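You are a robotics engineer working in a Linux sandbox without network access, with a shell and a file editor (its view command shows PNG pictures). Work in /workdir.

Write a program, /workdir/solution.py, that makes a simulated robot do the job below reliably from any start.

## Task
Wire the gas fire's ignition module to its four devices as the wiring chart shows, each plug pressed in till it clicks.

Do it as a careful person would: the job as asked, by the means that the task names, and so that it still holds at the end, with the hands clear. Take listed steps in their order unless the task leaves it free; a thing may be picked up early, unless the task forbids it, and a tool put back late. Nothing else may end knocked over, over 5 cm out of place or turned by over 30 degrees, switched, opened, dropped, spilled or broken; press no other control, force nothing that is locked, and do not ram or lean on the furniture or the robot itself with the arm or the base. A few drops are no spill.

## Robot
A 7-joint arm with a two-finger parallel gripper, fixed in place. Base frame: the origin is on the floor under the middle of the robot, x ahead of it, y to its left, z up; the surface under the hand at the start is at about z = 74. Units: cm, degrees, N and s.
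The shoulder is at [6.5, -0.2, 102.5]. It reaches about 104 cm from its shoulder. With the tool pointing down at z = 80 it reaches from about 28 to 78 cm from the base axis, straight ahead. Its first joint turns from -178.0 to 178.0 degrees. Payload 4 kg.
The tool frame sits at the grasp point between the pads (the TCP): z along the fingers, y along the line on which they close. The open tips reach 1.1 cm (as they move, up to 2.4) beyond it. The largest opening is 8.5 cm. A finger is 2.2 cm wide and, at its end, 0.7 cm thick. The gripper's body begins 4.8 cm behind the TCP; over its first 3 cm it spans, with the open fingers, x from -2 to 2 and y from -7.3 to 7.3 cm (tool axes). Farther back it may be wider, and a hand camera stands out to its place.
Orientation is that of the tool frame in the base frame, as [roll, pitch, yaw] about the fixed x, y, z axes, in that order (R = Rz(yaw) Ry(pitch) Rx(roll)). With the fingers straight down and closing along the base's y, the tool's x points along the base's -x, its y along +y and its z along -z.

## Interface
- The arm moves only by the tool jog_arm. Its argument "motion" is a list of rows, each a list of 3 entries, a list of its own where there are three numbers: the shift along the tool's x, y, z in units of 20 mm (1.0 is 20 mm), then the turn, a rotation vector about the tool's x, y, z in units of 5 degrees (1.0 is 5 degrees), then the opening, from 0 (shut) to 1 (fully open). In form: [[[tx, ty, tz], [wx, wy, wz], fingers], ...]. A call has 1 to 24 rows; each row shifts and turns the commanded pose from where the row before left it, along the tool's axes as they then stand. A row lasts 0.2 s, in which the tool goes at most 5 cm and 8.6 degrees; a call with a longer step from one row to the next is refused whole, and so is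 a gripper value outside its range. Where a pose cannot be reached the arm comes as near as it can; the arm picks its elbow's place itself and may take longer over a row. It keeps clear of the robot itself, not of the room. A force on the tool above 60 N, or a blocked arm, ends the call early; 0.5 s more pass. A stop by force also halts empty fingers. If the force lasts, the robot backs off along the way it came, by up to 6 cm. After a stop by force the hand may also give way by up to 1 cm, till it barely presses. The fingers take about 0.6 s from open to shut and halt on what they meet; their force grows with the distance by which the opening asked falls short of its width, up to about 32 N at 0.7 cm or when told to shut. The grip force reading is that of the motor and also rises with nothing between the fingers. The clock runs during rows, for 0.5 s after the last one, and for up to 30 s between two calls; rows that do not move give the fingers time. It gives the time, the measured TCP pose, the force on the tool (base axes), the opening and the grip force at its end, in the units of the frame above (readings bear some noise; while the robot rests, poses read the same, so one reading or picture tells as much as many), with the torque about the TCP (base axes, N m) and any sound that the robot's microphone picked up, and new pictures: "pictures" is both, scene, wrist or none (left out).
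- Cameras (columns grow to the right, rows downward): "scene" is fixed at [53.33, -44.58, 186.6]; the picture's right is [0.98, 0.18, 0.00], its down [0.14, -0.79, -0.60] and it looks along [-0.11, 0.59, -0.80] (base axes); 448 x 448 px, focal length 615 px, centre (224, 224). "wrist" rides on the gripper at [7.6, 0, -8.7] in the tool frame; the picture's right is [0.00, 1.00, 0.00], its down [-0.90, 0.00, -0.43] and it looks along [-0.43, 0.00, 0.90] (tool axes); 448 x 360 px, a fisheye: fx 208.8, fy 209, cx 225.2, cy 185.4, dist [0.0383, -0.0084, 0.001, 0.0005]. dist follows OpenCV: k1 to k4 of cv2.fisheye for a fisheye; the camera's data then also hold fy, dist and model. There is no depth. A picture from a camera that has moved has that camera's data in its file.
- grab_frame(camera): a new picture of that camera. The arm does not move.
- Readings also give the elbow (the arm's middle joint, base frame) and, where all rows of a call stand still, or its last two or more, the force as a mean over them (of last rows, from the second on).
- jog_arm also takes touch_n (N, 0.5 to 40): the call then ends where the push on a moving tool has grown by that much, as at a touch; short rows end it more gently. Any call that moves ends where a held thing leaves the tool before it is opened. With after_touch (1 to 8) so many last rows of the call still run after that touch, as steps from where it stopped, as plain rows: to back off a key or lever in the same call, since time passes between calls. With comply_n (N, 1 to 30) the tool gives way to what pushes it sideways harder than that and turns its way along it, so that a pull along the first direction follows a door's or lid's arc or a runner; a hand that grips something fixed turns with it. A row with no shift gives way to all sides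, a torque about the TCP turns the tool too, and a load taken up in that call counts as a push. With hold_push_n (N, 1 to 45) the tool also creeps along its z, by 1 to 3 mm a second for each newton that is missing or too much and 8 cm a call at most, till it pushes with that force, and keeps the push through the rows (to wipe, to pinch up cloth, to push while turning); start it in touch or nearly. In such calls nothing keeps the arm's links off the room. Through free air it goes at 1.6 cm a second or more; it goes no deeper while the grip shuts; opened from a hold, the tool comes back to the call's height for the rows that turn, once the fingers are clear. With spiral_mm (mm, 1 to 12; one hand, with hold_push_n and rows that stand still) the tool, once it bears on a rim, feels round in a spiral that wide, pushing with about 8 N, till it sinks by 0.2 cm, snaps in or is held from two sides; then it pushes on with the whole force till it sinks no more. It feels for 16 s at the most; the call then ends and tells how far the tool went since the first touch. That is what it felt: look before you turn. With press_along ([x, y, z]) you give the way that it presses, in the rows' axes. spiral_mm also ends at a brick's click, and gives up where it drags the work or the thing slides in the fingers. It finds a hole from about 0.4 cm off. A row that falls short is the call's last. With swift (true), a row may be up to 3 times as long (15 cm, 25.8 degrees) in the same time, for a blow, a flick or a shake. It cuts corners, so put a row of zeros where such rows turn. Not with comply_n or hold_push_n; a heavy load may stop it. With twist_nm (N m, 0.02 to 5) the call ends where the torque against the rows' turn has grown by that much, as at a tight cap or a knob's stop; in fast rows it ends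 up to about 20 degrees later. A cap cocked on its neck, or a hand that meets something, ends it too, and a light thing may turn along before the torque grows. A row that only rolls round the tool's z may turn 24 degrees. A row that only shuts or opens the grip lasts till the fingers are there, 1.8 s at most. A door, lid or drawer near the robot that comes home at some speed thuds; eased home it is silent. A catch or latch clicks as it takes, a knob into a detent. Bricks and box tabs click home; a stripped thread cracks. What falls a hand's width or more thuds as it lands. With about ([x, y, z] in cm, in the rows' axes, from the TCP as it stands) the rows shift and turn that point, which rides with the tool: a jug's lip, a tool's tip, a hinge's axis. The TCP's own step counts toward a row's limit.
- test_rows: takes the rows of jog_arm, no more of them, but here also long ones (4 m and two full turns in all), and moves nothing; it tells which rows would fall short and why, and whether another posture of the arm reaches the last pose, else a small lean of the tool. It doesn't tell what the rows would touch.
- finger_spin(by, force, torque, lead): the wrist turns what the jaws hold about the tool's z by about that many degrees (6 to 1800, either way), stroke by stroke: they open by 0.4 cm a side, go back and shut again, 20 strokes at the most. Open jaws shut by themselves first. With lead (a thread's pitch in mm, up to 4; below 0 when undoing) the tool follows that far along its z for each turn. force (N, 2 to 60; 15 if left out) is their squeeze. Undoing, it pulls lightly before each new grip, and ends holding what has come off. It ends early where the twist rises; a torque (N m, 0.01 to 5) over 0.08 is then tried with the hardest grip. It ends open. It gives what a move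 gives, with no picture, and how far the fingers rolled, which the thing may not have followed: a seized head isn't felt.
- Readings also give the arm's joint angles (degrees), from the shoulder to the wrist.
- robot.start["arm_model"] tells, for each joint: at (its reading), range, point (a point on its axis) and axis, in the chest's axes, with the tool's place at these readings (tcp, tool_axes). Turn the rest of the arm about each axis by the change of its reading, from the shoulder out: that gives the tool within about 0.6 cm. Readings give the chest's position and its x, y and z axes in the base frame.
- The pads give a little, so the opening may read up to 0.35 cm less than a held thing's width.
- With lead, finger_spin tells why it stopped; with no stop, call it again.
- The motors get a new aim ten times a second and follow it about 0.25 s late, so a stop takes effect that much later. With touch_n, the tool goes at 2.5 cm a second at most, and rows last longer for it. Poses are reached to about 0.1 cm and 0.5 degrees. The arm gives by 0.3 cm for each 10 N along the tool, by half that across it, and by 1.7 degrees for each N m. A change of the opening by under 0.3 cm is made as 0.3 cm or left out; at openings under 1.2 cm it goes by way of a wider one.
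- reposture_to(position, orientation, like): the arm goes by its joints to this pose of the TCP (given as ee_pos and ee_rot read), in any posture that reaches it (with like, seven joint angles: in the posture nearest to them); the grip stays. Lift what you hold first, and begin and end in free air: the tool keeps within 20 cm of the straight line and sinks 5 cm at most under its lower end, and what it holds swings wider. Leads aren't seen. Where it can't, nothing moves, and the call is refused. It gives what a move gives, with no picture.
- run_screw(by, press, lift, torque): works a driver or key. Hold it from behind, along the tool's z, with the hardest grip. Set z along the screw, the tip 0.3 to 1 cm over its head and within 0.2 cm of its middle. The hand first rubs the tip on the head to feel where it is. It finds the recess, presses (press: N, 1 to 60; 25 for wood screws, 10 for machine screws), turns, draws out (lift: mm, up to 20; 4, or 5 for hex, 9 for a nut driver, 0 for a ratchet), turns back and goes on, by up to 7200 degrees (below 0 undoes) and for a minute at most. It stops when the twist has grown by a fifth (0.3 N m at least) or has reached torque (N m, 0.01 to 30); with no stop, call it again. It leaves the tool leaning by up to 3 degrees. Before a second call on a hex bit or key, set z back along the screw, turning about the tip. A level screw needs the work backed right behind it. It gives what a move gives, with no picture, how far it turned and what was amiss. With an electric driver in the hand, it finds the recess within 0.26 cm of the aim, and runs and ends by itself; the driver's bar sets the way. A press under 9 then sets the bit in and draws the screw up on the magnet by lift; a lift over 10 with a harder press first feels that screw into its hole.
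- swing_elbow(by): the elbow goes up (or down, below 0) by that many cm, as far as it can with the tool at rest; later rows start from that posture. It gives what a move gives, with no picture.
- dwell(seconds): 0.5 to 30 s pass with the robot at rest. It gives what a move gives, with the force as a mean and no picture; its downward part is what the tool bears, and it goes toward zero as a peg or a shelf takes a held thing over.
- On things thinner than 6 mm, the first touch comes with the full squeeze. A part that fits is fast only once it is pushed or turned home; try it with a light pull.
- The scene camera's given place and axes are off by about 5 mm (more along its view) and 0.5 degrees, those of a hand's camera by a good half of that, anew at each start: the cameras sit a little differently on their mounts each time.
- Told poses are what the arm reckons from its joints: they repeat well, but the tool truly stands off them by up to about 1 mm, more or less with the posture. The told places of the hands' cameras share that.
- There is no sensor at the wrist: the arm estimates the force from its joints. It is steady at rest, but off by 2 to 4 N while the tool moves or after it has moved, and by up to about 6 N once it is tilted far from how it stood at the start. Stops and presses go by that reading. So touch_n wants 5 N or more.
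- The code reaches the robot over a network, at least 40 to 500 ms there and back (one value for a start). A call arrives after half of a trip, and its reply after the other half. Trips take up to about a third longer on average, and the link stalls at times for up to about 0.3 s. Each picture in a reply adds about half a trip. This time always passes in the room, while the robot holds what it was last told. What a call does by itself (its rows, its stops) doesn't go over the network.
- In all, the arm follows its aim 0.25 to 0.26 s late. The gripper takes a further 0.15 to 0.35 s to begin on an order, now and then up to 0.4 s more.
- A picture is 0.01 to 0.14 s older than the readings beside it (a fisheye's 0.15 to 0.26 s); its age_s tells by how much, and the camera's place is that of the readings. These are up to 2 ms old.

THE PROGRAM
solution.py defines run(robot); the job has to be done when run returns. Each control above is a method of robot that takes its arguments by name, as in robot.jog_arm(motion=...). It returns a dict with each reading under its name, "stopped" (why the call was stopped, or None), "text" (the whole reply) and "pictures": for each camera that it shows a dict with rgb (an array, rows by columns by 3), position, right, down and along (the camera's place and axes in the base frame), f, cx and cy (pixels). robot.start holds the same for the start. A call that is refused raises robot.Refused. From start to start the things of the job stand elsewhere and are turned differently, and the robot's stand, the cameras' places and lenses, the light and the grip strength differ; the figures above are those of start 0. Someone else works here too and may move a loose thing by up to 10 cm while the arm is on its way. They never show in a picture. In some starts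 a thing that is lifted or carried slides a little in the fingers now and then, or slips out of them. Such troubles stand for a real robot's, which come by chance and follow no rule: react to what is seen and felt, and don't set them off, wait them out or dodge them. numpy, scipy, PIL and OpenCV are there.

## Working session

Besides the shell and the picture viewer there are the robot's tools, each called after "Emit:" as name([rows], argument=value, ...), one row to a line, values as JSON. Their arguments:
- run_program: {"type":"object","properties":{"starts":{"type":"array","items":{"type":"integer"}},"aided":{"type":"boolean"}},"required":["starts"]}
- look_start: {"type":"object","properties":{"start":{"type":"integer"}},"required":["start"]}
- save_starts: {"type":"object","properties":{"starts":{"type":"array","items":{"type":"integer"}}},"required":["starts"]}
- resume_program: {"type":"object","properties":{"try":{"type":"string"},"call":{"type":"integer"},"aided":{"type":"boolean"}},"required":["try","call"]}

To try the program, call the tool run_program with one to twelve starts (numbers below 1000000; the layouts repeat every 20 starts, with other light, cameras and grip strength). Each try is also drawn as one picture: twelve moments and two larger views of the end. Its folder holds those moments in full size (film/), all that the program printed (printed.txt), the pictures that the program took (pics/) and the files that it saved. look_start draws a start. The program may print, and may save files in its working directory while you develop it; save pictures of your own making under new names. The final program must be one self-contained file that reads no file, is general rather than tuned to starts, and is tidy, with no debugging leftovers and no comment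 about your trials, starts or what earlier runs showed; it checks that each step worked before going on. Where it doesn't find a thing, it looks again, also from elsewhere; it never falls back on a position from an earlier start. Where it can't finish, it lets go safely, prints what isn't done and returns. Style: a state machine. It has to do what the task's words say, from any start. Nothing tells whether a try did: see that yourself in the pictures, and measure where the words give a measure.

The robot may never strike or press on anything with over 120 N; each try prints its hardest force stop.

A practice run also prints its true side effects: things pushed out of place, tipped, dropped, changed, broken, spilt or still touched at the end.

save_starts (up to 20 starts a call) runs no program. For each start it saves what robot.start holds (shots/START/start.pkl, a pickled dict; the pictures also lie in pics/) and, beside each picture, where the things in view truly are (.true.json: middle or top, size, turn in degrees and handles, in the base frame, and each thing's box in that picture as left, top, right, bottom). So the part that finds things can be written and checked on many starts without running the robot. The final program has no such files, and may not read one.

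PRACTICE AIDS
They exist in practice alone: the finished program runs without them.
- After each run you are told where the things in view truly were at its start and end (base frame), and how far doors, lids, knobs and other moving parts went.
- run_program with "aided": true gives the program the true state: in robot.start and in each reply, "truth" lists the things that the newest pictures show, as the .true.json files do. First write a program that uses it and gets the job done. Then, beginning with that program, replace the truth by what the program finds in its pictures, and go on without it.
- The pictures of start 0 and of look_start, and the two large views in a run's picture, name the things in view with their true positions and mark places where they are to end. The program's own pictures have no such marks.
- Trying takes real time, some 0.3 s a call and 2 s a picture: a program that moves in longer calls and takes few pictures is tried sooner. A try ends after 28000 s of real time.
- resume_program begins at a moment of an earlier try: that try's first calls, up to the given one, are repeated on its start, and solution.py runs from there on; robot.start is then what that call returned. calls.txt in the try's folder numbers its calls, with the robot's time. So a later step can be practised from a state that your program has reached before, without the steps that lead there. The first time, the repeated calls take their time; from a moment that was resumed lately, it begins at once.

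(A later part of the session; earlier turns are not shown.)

```bash
cd /workdir; cat src/a_head.py src/b_vision.py
```

```text
"""Wire the gas fire's ignition module to its four devices.

The plugs lie flat and the sockets face up. Each plug is taken from above and set on a
clear spot of the table, where the loosened jaws lean back round it. With that slanted grip
the hand stands the plug upright and presses it into its socket till it clicks.

Units: cm, degrees, N. The board frame has u across the row of sockets, away from the
robot, v along it, to the left, and h up from the table.
"""
from collections import namedtuple
from itertools import product

import cv2
import numpy as np
from scipy.optimize import least_squares
from scipy.spatial import cKDTree
from scipy.spatial.transform import Rotation

UP = np.array([0.0, 0.0, 1.0])
TABLE_Z = 74.0

# The board: its sockets from left to right, and its parts as boxes (u, v, h from and to).
SOCKET_NAMES = ("remote receiver", "battery holder", "module BATTERY", "module REMOTE",
                "module PILOT", "module VALVE", "gas valve", "pilot burner")
SOCKET_V = np.array([22.5, 13.5, 6.3, 2.1, -2.1, -6.3, -13.5, -22.5])
SOCKET_H = 3.5
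BOARD_PARTS = np.array([
    [[-2.7, -30.2, 0], [7.6, 30.2, 0.3]],        # base plate
    [[-1.8, 18.0, 0], [5.3, 26.8, SOCKET_H]],    # remote receiver
    [[-1.8, 10.2, 0], [6.5, 16.8, SOCKET_H]],    # battery holder
    [[-1.8, -8.8, 0], [6.2, 8.8, SOCKET_H]],     # ignition module
    [[-1.8, -16.8, 0], [6.5, -10.2, SOCKET_H]],  # gas valve
    [[-1.8, -26.5, 0], [6.2, -18.5, SOCKET_H]],  # pilot burner
    [[3.6, 24.6, 0], [4.8, 25.8, 7.5]],          # aerial
    [[3.4, 10.8, 0], [6.5, 16.2, 4.8]],          # cells
    [[3.3, -15.1, 0], [6.5, -11.9, 5.8]],        # valve knob
    [[6.0, -15.0, 0], [7.8, -12.0, 3.0]],        # gas inlet
    [[3.5, -25.3, 0], [5.6, -19.7, 7.2]],        # pilot jet and electrodes
])
TABLE_EDGE_U = -6.0
CHART_U, CHART_LEAN = 33.0, 0.3

# The chart's rows from the top, as (module socket, device socket), and their leads.
CHART_ROWS = ((2, 1), (3, 0), (4, 7), (5, 6))
COLOURS = ("red", "blue", "yellow", "green")
# The short runs come first, as the long ones arch over their sockets.
SOCKET_ORDER = (6, 5, 1, 2, 0, 3, 7, 4)

# A plug, along its axis from the middle of its body, and the slack of its lead.
BODY_HALF = np.array([1.45, 0.63, 0.63])
PIN_TIP, FACE_FRONT, SLEEVE_END = 2.5, 1.5, -2.5
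FACE_LENGTH = 2.84
TETHER = 22.0
LEAD_LENGTH = 33

# The hand in the tool frame: the pads' ends, and balls (x, y, z, radius) round the rest.
FULL_OPENING = 8.5
PAD_TIP, PAD_HALF = 2.4, 1.1
CAMERA = (7.6, 0.0, -8.7)
HAND = np.array([[x, side * y, z, r] for x, y, z, r in (
    (0, 1.6, -0.5, 1.2), (0, 2.4, -2.5, 1.5), (0, 3.9, -4.6, 1.5), (0, 5.3, -6.5, 1.4),
    (0, 1.6, -5.5, 2.0), (0, 2.5, -8.5, 2.0), (5.8, 3.0, -15.3, 2.3),
    (-4.1, 0, -9.7, 1.8), (8.1, 0, -10.0, 1.9), (5.8, 0, -15.3, 2.3), (0, 0, -12.5, 4.0),
    (0, 0, -17, 3.8), (0, 0, -22, 3.8), (0, 0, -27, 4.5), (0, 0, -31, 5.5))
    for side in ((1, -1) if y else (1,))])
# With the fingertips and a held plug:
LOADED_HAND = np.vstack([HAND, [(0, 1.0, 1.4, 1.1), (0, -1.0, 1.4, 1.1), (0.9, 0, 2.2, 0.9), (2.0, 0, 3.8, 0.5)]])
UPPER_ARM, FOREARM, HAND_LENGTH = 42.1, 31.4, 31.0
OPENINGS = (3.0, 2.3)
GRIP_TILT = 57.0
CAGE = 1.48
# The hand travels over all leads; at the lower height it still clears the plugs in their sockets.
TRAVEL_H, SLACK_H = 24.0, 10.5
# Places of the hand for pictures, as (u, v, h, turn, tilt).
MEASURING_VIEWS = ((2, 10, 15, -75, 10), (2, -2, 15, -80, -10), (0, -14, 14, 0, 0), (3, 12, 14, 0, -15),
                   (2, 2, 15, 80, -10), (2, -12, 15, 75, 10))
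# The far row comes first, so that a lead which hangs on the hand slides off over the table.
SURVEY_VIEWS = ((15, 21, TRAVEL_H, 0, 0), (14, 0, TRAVEL_H, 0, 0), (15, -21, TRAVEL_H, 0, 0),
                (-1, -11, TRAVEL_H, 0, 0), (-1, 11, TRAVEL_H, 0, 0))
FURTHER_VIEWS = ((-3, 24, TRAVEL_H, 0, -15), (12, 38, TRAVEL_H, 0, 0), (12, -38, TRAVEL_H, 0, 0),
                 (-3, -24, TRAVEL_H, 0, -15), (-3, 0, TRAVEL_H, 0, -15))
SNAG_N = 12.0
EASY_COST, LAST_RESORT = 12.0, 12.0
# The strokes, in the board frame, with which a pin sweeps a lead off its socket.
SWEEP = np.array([[1.0, 0, 0], [-1.0, 0, 0], [0, 0.6, 0], [0, -0.6, 0]])
# Where the pin feels for its hole: offsets along the hand's lean and across it.
FEELING_PATTERN = ((0, 0), (0.3, 0), (-0.3, 0), (0, 0.3), (0, -0.3), (0.6, 0), (-0.6, 0))


class Setback(Exception):
    """A step did not go as planned."""


def unit(vector):
    return vector / np.linalg.norm(vector, axis=-1, keepdims=True)


def wrap(angle):
    return (angle + 180.0) % 360.0 - 180.0


def heading(vector):
    return np.degrees(np.arctan2(vector[..., 1], vector[..., 0]))


def level(azimuth):
    a = np.radians(azimuth)
    return np.stack([np.cos(a), np.sin(a), np.zeros_like(a)], -1)


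def tool_axes(azimuth, tilt):
    """Tool axes as columns: the camera's side faces azimuth, the fingers lean that way by tilt."""
    azimuth, tilt = np.broadcast_arrays(np.asarray(azimuth, float), np.asarray(tilt, float))
    ahead, t = level(azimuth), np.radians(tilt)[..., None]
    x = ahead * np.cos(t) + UP * np.sin(t)
    z = ahead * np.sin(t) - UP * np.cos(t)
    return np.stack([x, np.cross(z, x), z], -1)


class Pose(namedtuple("Pose", "p azimuth tilt")):
    """A place of the TCP with the jaws closing level; the fields may hold many poses."""

    @property
    def axes(self):
        return tool_axes(self.azimuth, self.tilt)

    def shifted(self, by):
        return self._replace(p=self.p + by)

    def towards(self, other, share):
        return Pose(*(a + (b - a) * share for a, b in zip(self, other)))

    def point(self, local):
        return self.p + self.axes @ np.asarray(local, float)

    @staticmethod
    def placing(local, at, azimuth, tilt):
        """The pose that brings a point of the tool frame to a place."""
        return Pose(at - tool_axes(azimuth, tilt) @ np.asarray(local, float), azimuth, tilt)


# ---------------------------------------------------------------- pictures

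class View:
    """A picture with its camera; mount corrects the camera's told place and axes."""

    def __init__(self, picture, mount=np.zeros(6)):
        told = np.array([picture["right"], picture["down"], picture["along"]], float)
        self.rgb = np.asarray(picture["rgb"])
        self.position = np.asarray(picture["position"], float) + mount[:3] @ told
        self.axes = Rotation.from_rotvec(mount[3:]).as_matrix() @ told
        self.focal = np.array([picture["f"], picture.get("fy", picture["f"])])
        self.middle = np.array([picture["cx"], picture["cy"]]) - 0.5
        self.dist = picture.get("dist")
        self._masks = None

    def _stretch(self, angle):
        return np.polyval([*self.dist[::-1], 1.0], angle * angle)

    def project(self, points):
        q = (points - self.position) @ self.axes.T
        if self.dist is None:
            return self.middle + self.focal * q[..., :2] / np.maximum(q[..., 2:], 1e-6)
        radius = np.hypot(q[..., 0], q[..., 1]) + 1e-9
        angle = np.arctan2(radius, q[..., 2])
        scale = angle * self._stretch(angle) / radius
        return self.middle + self.focal * q[..., :2] * scale[..., None]

    def rays(self, pixels):
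        xy = (pixels - self.middle) / self.focal
        if self.dist is None:
            return unit(np.dstack([xy[None], np.ones((1, len(xy)))])[0]) @ self.axes
        radius = np.linalg.norm(xy, axis=-1, keepdims=True) + 1e-9
        angle = radius
        for _ in range(6):
            angle = radius / self._stretch(angle)
        return np.concatenate([xy / radius * np.sin(angle), np.cos(angle)], -1) @ self.axes

    def sample(self, image, points, smooth=cv2.INTER_LINEAR):
        """The image's values at a two-dimensional array of points."""
        pixels = self.project(points).astype(np.float32)
        return cv2.remap(image, pixels[..., 0], pixels[..., 1], smooth)

    def shows(self, points):
        """Which points fall into the picture, clear of the open fingers."""
        pixels = self.project(points)
        x, y = pixels[..., 0], pixels[..., 1]
        rows, columns = self.rgb.shape[:2]
        inside = (x > 3) & (x < columns - 4) & (y > 3) & (y < rows - 4)
        if self.dist is None:
            return inside
        across, down = np.abs(x - self.middle[0]), y - self.middle[1]
        clear = (down < 28) | ((across < 60) & (down < 116)) | ((across > 118) & (down < 70))
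        return inside & clear & (np.hypot(across, down) < 212)

    def mask(self, colour):
        """How much of each pixel has a lead's colour, from 0 to 1."""
        if self._masks is None:
            image = self.rgb.astype(np.float32)
            top, spread = image.max(2), np.ptp(image, axis=2)
            pale = (top > 60) & (top < 245) & (spread < 0.3 * top)
            if pale.sum() > 500:
                tint = np.median(image[pale] / top[pale, None], axis=0)
                image = image * (tint.max() / tint)
            r, g, b = image.transpose(2, 0, 1)
            top = image.max(2) + 8
            warmth = (g - b) / (np.abs(r - b) + 4)

            def ramp(value, low, high):
                return np.clip((value - low) / (high - low), 0, 1).astype(np.float32)

            self._masks = {
                "red": ramp((r - np.maximum(g, b)) / top, 0.1, 0.48) * ramp(warmth, 0.27, 0.17),
                "yellow": ramp((np.minimum(r, g) - b) / top, 0.1, 0.46) * ramp(warmth, 0.52, 0.62)
                * ramp(warmth, 1.2, 1.05),
                "blue": ramp((b - r) / top, 0.16, 0.55) * ramp((b - g) / top, 0.04, 0.12),
                "green": ramp((g - r) / top, 0.1, 0.42) * ramp((g - b) / top, 0.02, 0.08)}
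        return self._masks[colour]

    def cover(self, colour, points, radius):
        """The share of that colour within a radius (cm) of each point."""
        sums = cv2.integral(self.mask(colour))
        pixels = self.project(points) + 0.5
        half = np.maximum(radius * self.focal[0] / np.linalg.norm(points - self.position, axis=-1), 0.6)
        x0, x1, y0, y1 = (np.clip(np.rint(pixels[..., k] + sign * half), 0, sums.shape[1 - k] - 1)
                          .astype(int) for k in (0, 1) for sign in (-1, 1))
        total = sums[y1, x1] - sums[y0, x1] - sums[y1, x0] + sums[y0, x0]
        return total / np.maximum((x1 - x0) * (y1 - y0), 1)


def agreed_cover(views, colour, points, radius):
    """The cover that the views of each point agree on, and their number; a few may be blocked."""
    shown = np.array([view.shows(points) for view in views])
    covers = np.sort(np.where(shown, [view.cover(colour, points, radius) for view in views], 1.0), axis=0)
    count = shown.sum(0)
    return np.take_along_axis(covers, np.maximum(count - 1, 0)[None] // 3, 0)[0] * (count > 0), count


def open_views(views, colour, place):
    """The views in which nothing hides a plug at that place."""
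    return [view for view in views if view.shows(place) and view.cover(colour, place, 0.55) > 0.5]


def grid(*ranges):
    return np.stack(np.meshgrid(*ranges, indexing="ij"), -1)


# ---------------------------------------------------------------- the board

class Board:
    """The board's frame and the fixed things round it."""

    def __init__(self, x, y, table, azimuth):
        self.origin = np.array([x, y, table])
        self.azimuth = azimuth
        self.axes = np.array([level(azimuth), level(azimuth + 90.0), UP])

    def world(self, local):
        return self.origin + np.asarray(local, float) @ self.axes

    def local(self, points):
        return (points - self.origin) @ self.axes.T

    def socket(self, index):
        return self.world([0.0, SOCKET_V[index], SOCKET_H])

    def sockets(self):
        return np.array([self.socket(k) for k in range(len(SOCKET_V))])

    def distance(self, points, filled=()):
        """From points to the board's parts, the plugs in it, the chart and the table's ends."""
        plugs = [[[-0.9, SOCKET_V[k] - 0.9, 0], [0.9, SOCKET_V[k] + 0.9, SOCKET_H + 4.3]] for k in filled]
        q = self.local(points)
        least = np.minimum(CHART_U + CHART_LEAN * q[..., 2] - q[..., 0], 60.0 - np.abs(q[..., 1]))
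        for low, high in [*BOARD_PARTS, *np.array(plugs)]:
            outside = np.maximum(low - q, q - high)
            gap = np.linalg.norm(np.maximum(outside, 0), axis=-1) + np.minimum(outside.max(-1), 0)
            least = np.minimum(least, gap)
        return least

    def hand_clearance(self, pose, filled, balls=HAND):
        centres = hand_centres(pose, balls)
        gap = np.minimum(self.distance(centres, filled), centres[..., 2] - self.origin[2] + 0.5)
        return (gap - balls[:, 3]).min(-1)


def hand_centres(pose, balls=HAND):
    return np.asarray(pose.p)[..., None, :] + balls[:, :3] @ np.swapaxes(pose.axes, -1, -2)


def ring_response(grey, step):
    """High where a dark dot has white all round it; step is the size of a pixel."""
    grey = cv2.GaussianBlur(grey, (0, 0), 0.1 / step)
    around = [cv2.warpAffine(grey, np.float32([[1, 0, x], [0, 1, y]]), grey.shape[::-1])
              for x, y, _ in level(np.arange(0.0, 360.0, 45.0)) * 0.6 / step]
    return np.clip(np.min(around, axis=0) - grey, 0, 50)


def find_board(view):
    """The board whose row of sockets best explains the rings in a picture, or None."""
    step, corner = 0.15, np.array([-30.0, -80.0])
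    points = grid(np.arange(corner[0], 90, step), np.arange(corner[1], 80, step), [TABLE_Z + SOCKET_H])[:, :, 0]
    response = ring_response(view.sample(view.rgb, points, cv2.INTER_CUBIC).min(2).astype(np.float32), step)
    blurred = cv2.GaussianBlur(response, (0, 0), 1.5)
    cells = np.argwhere((blurred == cv2.dilate(blurred, np.ones((9, 9)))) & (response > 12))
    cells = cells[np.argsort(-blurred[tuple(cells.T)])[:200]]
    dots, strength = corner + cells * step, response[tuple(cells.T)]
    spans = np.linalg.norm(dots[:, None] - dots, axis=-1)
    best, board = 0.0, None
    for half in SOCKET_V[:3]:
        for i, j in np.argwhere(np.triu(np.abs(spans - 2 * half) < 0.3 + 0.04 * half)):
            middle, left = (dots[i] + dots[j]) / 2, (dots[i] - dots[j]) / (2 * half)
            misses = np.linalg.norm((middle + np.outer(SOCKET_V, left))[:, None] - dots, axis=-1)
            hit = misses.min(1) < 0.55
            score = strength[misses.argmin(1)][hit].sum()
            if hit.sum() >= 6 and score > best:
                away = np.array([left[1], -left[0]])
                best, board = score, Board(*middle, TABLE_Z, heading(away * np.sign(away @ middle)))
    return board


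def find_ring(view, guess, reach):
    """The pixel of the socket's middle within reach of a guess, or None."""
    step = 0.04
    offsets = np.arange(-int((reach + 1) / step), int((reach + 1) / step) + 1) * step
    points = guess + grid(offsets, offsets, [0.0])[:, :, 0]
    if not view.shows(points[::10, ::10]).all() or unit(guess - view.position)[2] > -0.6:
        return None
    grey = view.sample(view.rgb, points, cv2.INTER_CUBIC).mean(2).astype(np.float32)
    radius = np.linalg.norm(grid(np.arange(-21, 22), np.arange(-21, 22)), axis=-1) * step
    core = np.clip((0.36 - radius) / step + 0.5, 0, 1)
    ring = np.clip((0.16 - np.abs(radius - 0.64)) / step + 0.5, 0, 1)
    match = cv2.filter2D(grey, -1, (ring / ring.sum() - core / core.sum()).astype(np.float32))
    likely = (ring_response(grey, step) > 18) & (np.linalg.norm(points - guess, axis=-1) < reach)
    i, j = np.unravel_index(np.argmax(match * likely), match.shape)
    if not likely[i, j] or match[i, j] < match[i - 1:i + 2, j - 1:j + 2].max():
        return None
    fine = [(after - before) / (2 * (2 * match[i, j] - after - before) + 1e-9)
            for before, after in ((match[i - 1, j], match[i + 1, j]), (match[i, j - 1], match[i, j + 1]))]
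    return view.project(points[i, j] + step * np.array([*fine, 0.0]))


def calibrate(pictures, board):
    """Fits the board and the hand camera's mount to the sockets in several pictures."""
    x = np.array([*board.origin, board.azimuth, *np.zeros(6)])
    for reach in (1.2, 0.5):
        seen = [(n, k, find_ring(View(picture, x[4:]), socket, reach))
                for n, picture in enumerate(pictures) for k, socket in enumerate(Board(*x[:4]).sockets())]
        seen = [entry for entry in seen if entry[2] is not None]
        if len(seen) < 14 or len({n for n, _, _ in seen}) < 3:
            return None

        def errors(x):
            sockets, sway = Board(*x[:4]).sockets(), x[10:].reshape(-1, 3)
            pixels = [View(picture, x[4:10]).project(sockets + shift) for picture, shift in zip(pictures, sway)]
            return np.concatenate([*((pixels[n][k] - pixel) / 0.2 for n, k, pixel in seen),
                                   (x[2:3] - TABLE_Z) / 0.02, x[4:7] / 0.3, x[7:10] / 0.006, x[10:] / 0.04])

        fit = least_squares(errors, np.r_[x, np.zeros(3 * len(pictures))], loss="soft_l1", x_scale="jac")
        x = fit.x[:10]
    if np.median(np.abs(fit.fun[:2 * len(seen)])) > 2:
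        return None
    return Board(*x[:4]), x[4:]


# ---------------------------------------------------------------- the plugs

class Plug(namedtuple("Plug", "colour centre axes match")):
    """A plug's body. The columns of axes: towards the pin, to the side, to the top."""

    @property
    def direction(self):
        return self.axes[:, 0]

    @property
    def dip(self):
        return np.degrees(np.arcsin(np.clip(-self.direction[2], -1, 1)))

    def along(self, distance):
        return self.centre + np.multiply.outer(distance, self.direction)

    def reversed(self):
        return self._replace(axes=self.axes * [-1, -1, 1])


def plug_axes(azimuth, dip, roll=0.0):
    return Rotation.from_euler("ZYX", [azimuth, dip, roll], degrees=True).as_matrix()


class Patch:
    """The pixels of one view round a plug, to compare with the outline of its model."""
    CORNERS = grid([-1, 1], [-1, 1], [-1, 1]).reshape(-1, 3) * (BODY_HALF - 0.08)

    def __init__(self, view, plug, margin):
        self.eye = view.position
        self.range = np.linalg.norm(plug.centre - self.eye)
        sight = (plug.centre - self.eye) / self.range
        side = unit(np.cross(sight, view.axes[1]))
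        self.basis = np.array([side, np.cross(sight, side), sight])
        self.pixel = self.range / view.focal[0]
        span = np.arange(-int(5 / self.pixel), int(5 / self.pixel) + 1)
        pixels = np.rint(view.project(plug.centre)).astype(int) + grid(span, span).reshape(-1, 2)
        pixels = pixels[((pixels >= 0) & (pixels < view.rgb.shape[1::-1])).all(1)]
        self.xy = self.flat(self.eye + view.rays(pixels))
        near = self.gaps(plug.centre, plug.axes)[0] < margin
        self.xy = self.xy[near]
        self.seen = view.mask(plug.colour)[pixels[near, 1], pixels[near, 0]]
        others = sum(view.mask(colour) for colour in COLOURS if colour != plug.colour)
        self.weight = 1 - np.minimum(others[pixels[near, 1], pixels[near, 0]], 1) * (self.seen < 0.5)

    def flat(self, points):
        q = (points - self.eye) @ self.basis.T
        return q[..., :2] * self.range / q[..., 2:]

    def rod(self, start, end, radii):
        a, b = self.flat(np.array([start, end]))
        share = np.clip((self.xy - a) @ (b - a) / ((b - a) @ (b - a) + 1e-9), 0, 1)
        return np.linalg.norm(self.xy - a - np.outer(share, b - a), axis=1) - np.interp(share, (0, 1), radii)

    def gaps(self, centre, axes):
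        """Each pixel's distance from the coloured outline, and from that of the body alone."""
        corners = self.flat(centre + self.CORNERS @ axes.T)
        hull = corners[cv2.convexHull(corners.astype(np.float32), returnPoints=False)[:, 0]]
        edges = np.roll(hull, -1, axis=0) - hull
        normals = unit(edges[:, ::-1] * [1, -1])
        body = (self.xy @ normals.T - (hull * normals).sum(1)).max(1) - 0.08
        root, tip, back, end = (centre + s * axes[:, 0] for s in
                                (BODY_HALF[0] + 0.15, PIN_TIP - 0.25, -BODY_HALF[0], SLEEVE_END - 0.3))
        whole = np.minimum(body, self.rod(back, end, (0.44, 0.22)))
        if (self.eye - root) @ axes[:, 0] > 0:
            whole = np.maximum(whole, -self.rod(root, tip, (0.2, 0.2)))
        return whole, body

    def errors(self, centre, axes):
        drawn = 0.5 - 0.5 * np.tanh(self.gaps(centre, axes)[0] / (0.9 * self.pixel))
        return (drawn - self.seen) * self.weight

    def match(self, centre, axes):
        """1 where the body is coloured and its surroundings are not, 0 where they look alike."""
        whole, body = self.gaps(centre, axes)
        inner = (body < -0.5 * self.pixel) * self.weight
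        outer = (whole > 0.7 * self.pixel) & (body < 0.3 + self.pixel)
        return inner @ self.seen / max(inner.sum(), 1) - outer @ self.seen / max(outer.sum(), 1)


def fit_plug(views, guess, shift=(1.0, 1.0, 1.0), turn=(25.0, 20.0, 30.0), margin=0.9):
    """Moves a guess onto the pictures; shift and turn say how far it may be off, in its own axes."""
    patches = [Patch(view, guess, margin) for view in views]
    leeway = np.r_[shift, np.radians(turn)]

    def placed(x):
        x = x * leeway
        return guess.centre + guess.axes @ x[:3], guess.axes @ Rotation.from_rotvec(x[3:]).as_matrix()

    def errors(x):
        return np.concatenate([*(patch.errors(*placed(x)) for patch in patches), 0.6 * x])

    fit = least_squares(errors, np.full(6, 0.01), max_nfev=30, ftol=1e-4, method="lm")
    centre, axes = placed(fit.x)
    return Plug(guess.colour, centre, axes, np.mean([patch.match(centre, axes) for patch in patches]))


def plug_at(views, colour, place):
    """The plug of that colour near a place, however it lies."""
    turns = grid(np.arange(0.0, 360.0, 10.0), np.arange(-20.0, 91.0, 10.0)).reshape(-1, 2)
    directions = level(turns[:, 0]) * np.cos(np.radians(turns[:, 1:])) - UP * np.sin(np.radians(turns[:, 1:]))
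    stations = np.array([-3.2, -2.2, -1.1, 0.0, 1.1, 2.3])
    guesses = []
    for slide in (-0.6, 0.0, 0.6):
        points = place + (stations + slide)[:, None, None] * directions
        thin = np.mean([view.cover(colour, points, 0.2) for view in views], axis=0)
        thick = np.mean([view.cover(colour, points, 0.6) for view in views], axis=0)
        scores = np.array([0.7, 0.7, 0, 0, 0, -1.2]) @ thin + np.array([0, -0.5, 1, 1, 1, 0]) @ thick
        guesses += [(score, place + slide * direction, turn, direction)
                    for score, direction, turn in zip(scores, directions, turns)]
    guesses.sort(key=lambda guess: -guess[0])
    other = next(guess for guess in guesses if guess[3] @ guesses[0][3] < 0.5)
    fits = [fit_plug(views, Plug(colour, centre, plug_axes(*turn, roll), 0.0))
            for _, centre, turn, _ in (guesses[0], other) for roll in (0.0, 40.0)]
    patches = [Patch(view, fits[0], 2.5) for view in views]
    return min(fits, key=lambda plug: sum((patch.errors(plug.centre, plug.axes) ** 2).sum() for patch in patches))


def find_plugs(views, board, colour, filled):
    """The loose plugs of one colour that at least two views show."""
    local = grid(np.arange(-12, 40, 0.6), np.arange(-54, 54, 0.6), np.arange(0.65, 8, 0.6)).reshape(-1, 3)
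    points = board.world(local)
    first = np.max([view.cover(colour, points, 0.55) * view.shows(points) for view in views], axis=0)
    points = points[first > 0.6]
    score, count = agreed_cover(views, colour, points, 0.55)
    score[(count < 2) | (board.distance(points, filled) < 0.2) & (board.local(points)[:, 0] < 10)] = 0
    plugs = []
    for _ in range(5):
        if not score.size or score.max() < 0.6:
            break
        near = np.linalg.norm(points - points[score.argmax()], axis=1) < 2.2
        weight = np.where(near, np.maximum(score - 0.55, 0), 0) ** 2
        place = weight @ points / weight.sum()
        score[near] = 0
        if len(open_views(views, colour, place)) < 2:
            continue
        plug = plug_at(open_views(views, colour, place), colour, place)
        known = [other.centre for other in plugs] + [board.socket(k) + FACE_FRONT * UP for k in filled]
        if plug.match > 0.66 and all(np.linalg.norm(plug.centre - centre) > 1.2 for centre in known):
            plugs.append(plug)
    return sorted(plugs, key=lambda plug: -plug.match)[:2]


def top_face(view, plug):
    """Where a held plug's top face begins and ends, and how far its nose is off to the side.

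    All three are measured from the given plug's middle. None if no plug is seen there."""
    step = 0.04
    along, across = np.arange(-4.0, 6.0, step), np.arange(-1.2, 1.21, step)
    points = plug.centre + grid(along, across, [BODY_HALF[2]])[:, :, 0] @ plug.axes.T
    coloured = view.sample(view.mask(plug.colour), points)
    filled = coloured[:, np.abs(across) < 0.45].mean(1)
    span = int(0.3 / step)
    drop = np.convolve(filled, np.r_[-np.ones(span), np.ones(span)] / span, "same")
    body = np.convolve(filled, np.r_[np.zeros(5 * span), np.ones(5 * span)] / (5 * span), "same")
    edges = np.where((along > -0.5) & (along < 5.5) & (body > 0.35), drop, 0)
    if edges.max() < 0.25:
        return None
    front = peak(edges, 0.7)
    nose = coloured[int(front - 0.6 / step):int(front - 0.15 / step)].mean(0)
    window = np.convolve(nose, np.ones(int(2 * BODY_HALF[1] / step)), "same")
    nose = nose * (np.abs(across - across[window.argmax()]) < BODY_HALF[1] + 0.2)
    shade = np.log(view.sample(view.rgb.astype(np.float32), points)[:, np.abs(across) < 0.4].mean(1) + 8)
    change = np.linalg.norm(np.gradient(shade, axis=0), axis=1)[::-1]
    front = along[0] + step * (front - 0.5)
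    rear = along[-1] - step * peak(change * (np.abs(front - along[::-1] - 2.75) < 0.65), 0.55)
    return np.array([front, rear, nose @ across / nose.sum()])


def lead_at_pin(view, plug):
    """Whether a lead lies across a held plug's pin, where the plug would come down on it.

    A lead that only passes close to the camera looks too thick for that."""
    zone = grid(np.arange(0.0, 4.2, 0.06), np.arange(-2.1, 2.11, 0.06), [BODY_HALF[2]])[:, :, 0]
    disc = cv2.getStructuringElement(cv2.MORPH_ELLIPSE, (11, 11))
    thin = sum(cv2.morphologyEx(view.sample(view.mask(colour), plug.centre + zone @ plug.axes.T),
                                cv2.MORPH_TOPHAT, disc) > 0.6 for colour in COLOURS)
    return thin[(np.abs(zone[..., 0] - 2.3) < 0.55) & (np.abs(zone[..., 1]) < 0.7)].mean() > 0.05


def peak(values, share):
    """The middle of the first hump that reaches that share of the highest one."""
    first = np.argmax(values >= share * values.max())
    last = first + np.argmax(values[first:] < share * values.max())
    return np.average(np.arange(first, last), weights=values[first:last] - 0.99 * share * values.max())


def trace_lead(views, board, colour, start, direction, end=None):
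    """Follows a lead from a plug's sleeve, a centimetre at a step, keeping the likeliest courses.

    end is the sleeve of its other plug, if that is known. Returns the course and how well it is seen."""
    images = [np.minimum(cv2.GaussianBlur(cv2.dilate(view.mask(colour), np.ones((2, 2))), (0, 0), 1.0) / 0.5, 1)
              for view in views]
    bends = np.array([(0.0, 0.0)] + [(bend, side) for bend, count in ((8, 6), (17, 10), (30, 12))
                                     for side in np.arange(count) * 360.0 / count])
    fan = level(bends[:, 1]) * np.sin(np.radians(bends[:, :1])) + UP * np.cos(np.radians(bends[:, :1]))
    courses, directions, scores = start[None, None], direction[None], np.zeros(1)
    for left in range(LEAD_LENGTH - 1, -1, -1):
        first = unit(np.cross(directions, [0.36, 0.48, 0.8]) + 1e-6)
        turned = fan @ np.stack([first, np.cross(directions, first), directions], 1)
        points = courses[:, -1:] + turned
        seen = np.sort([view.sample(image, points) * view.shows(points) for view, image in zip(views, images)], axis=0)
        missed = sum(view.shows(points) for view in views) - seen.sum(0)
        gain = (seen[-2] + 0.5 * seen[:-2].sum(0)) / 1.5 - 0.2 * missed - 0.3 * (bends[:, 0] / 30) ** 2
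        local = board.local(points)
        gain -= 2.0 * np.maximum(0.05 - local[..., 2], 0) * (local[..., 0] > TABLE_EDGE_U)
        if end is not None:
            gain -= np.maximum(np.linalg.norm(points - end, axis=-1) - left - 1.0, 0)
        total = (scores[:, None] + gain).ravel()
        order = np.argsort(-total)
        cells = np.rint(np.concatenate([points / 0.35, turned / 0.45], -1)).reshape(-1, 6)[order]
        keep = order[np.sort(np.unique(cells @ 311.0 ** np.arange(6), return_index=True)[1])[:500]]
        courses = np.concatenate([courses[keep // len(bends)], points.reshape(-1, 1, 3)[keep]], 1)
        directions, scores = turned.reshape(-1, 3)[keep], total[keep]
    return courses[0], scores[0] / LEAD_LENGTH


def unbroken(views, colour, course, k):
    """How well a lead shows all along its course near a point; little where another lies over it."""
    along = unit(np.gradient(course, axis=0)[k])
    points = course[k] + grid(np.arange(-1.2, 1.21, 0.1), np.arange(-0.6, 0.61, 0.1)) @ [along, np.cross(UP, along)]
    return np.mean([view.sample(view.mask(colour), points).max(1).min()
                    for view in views if view.shows(course[k])] or [0.0])
```

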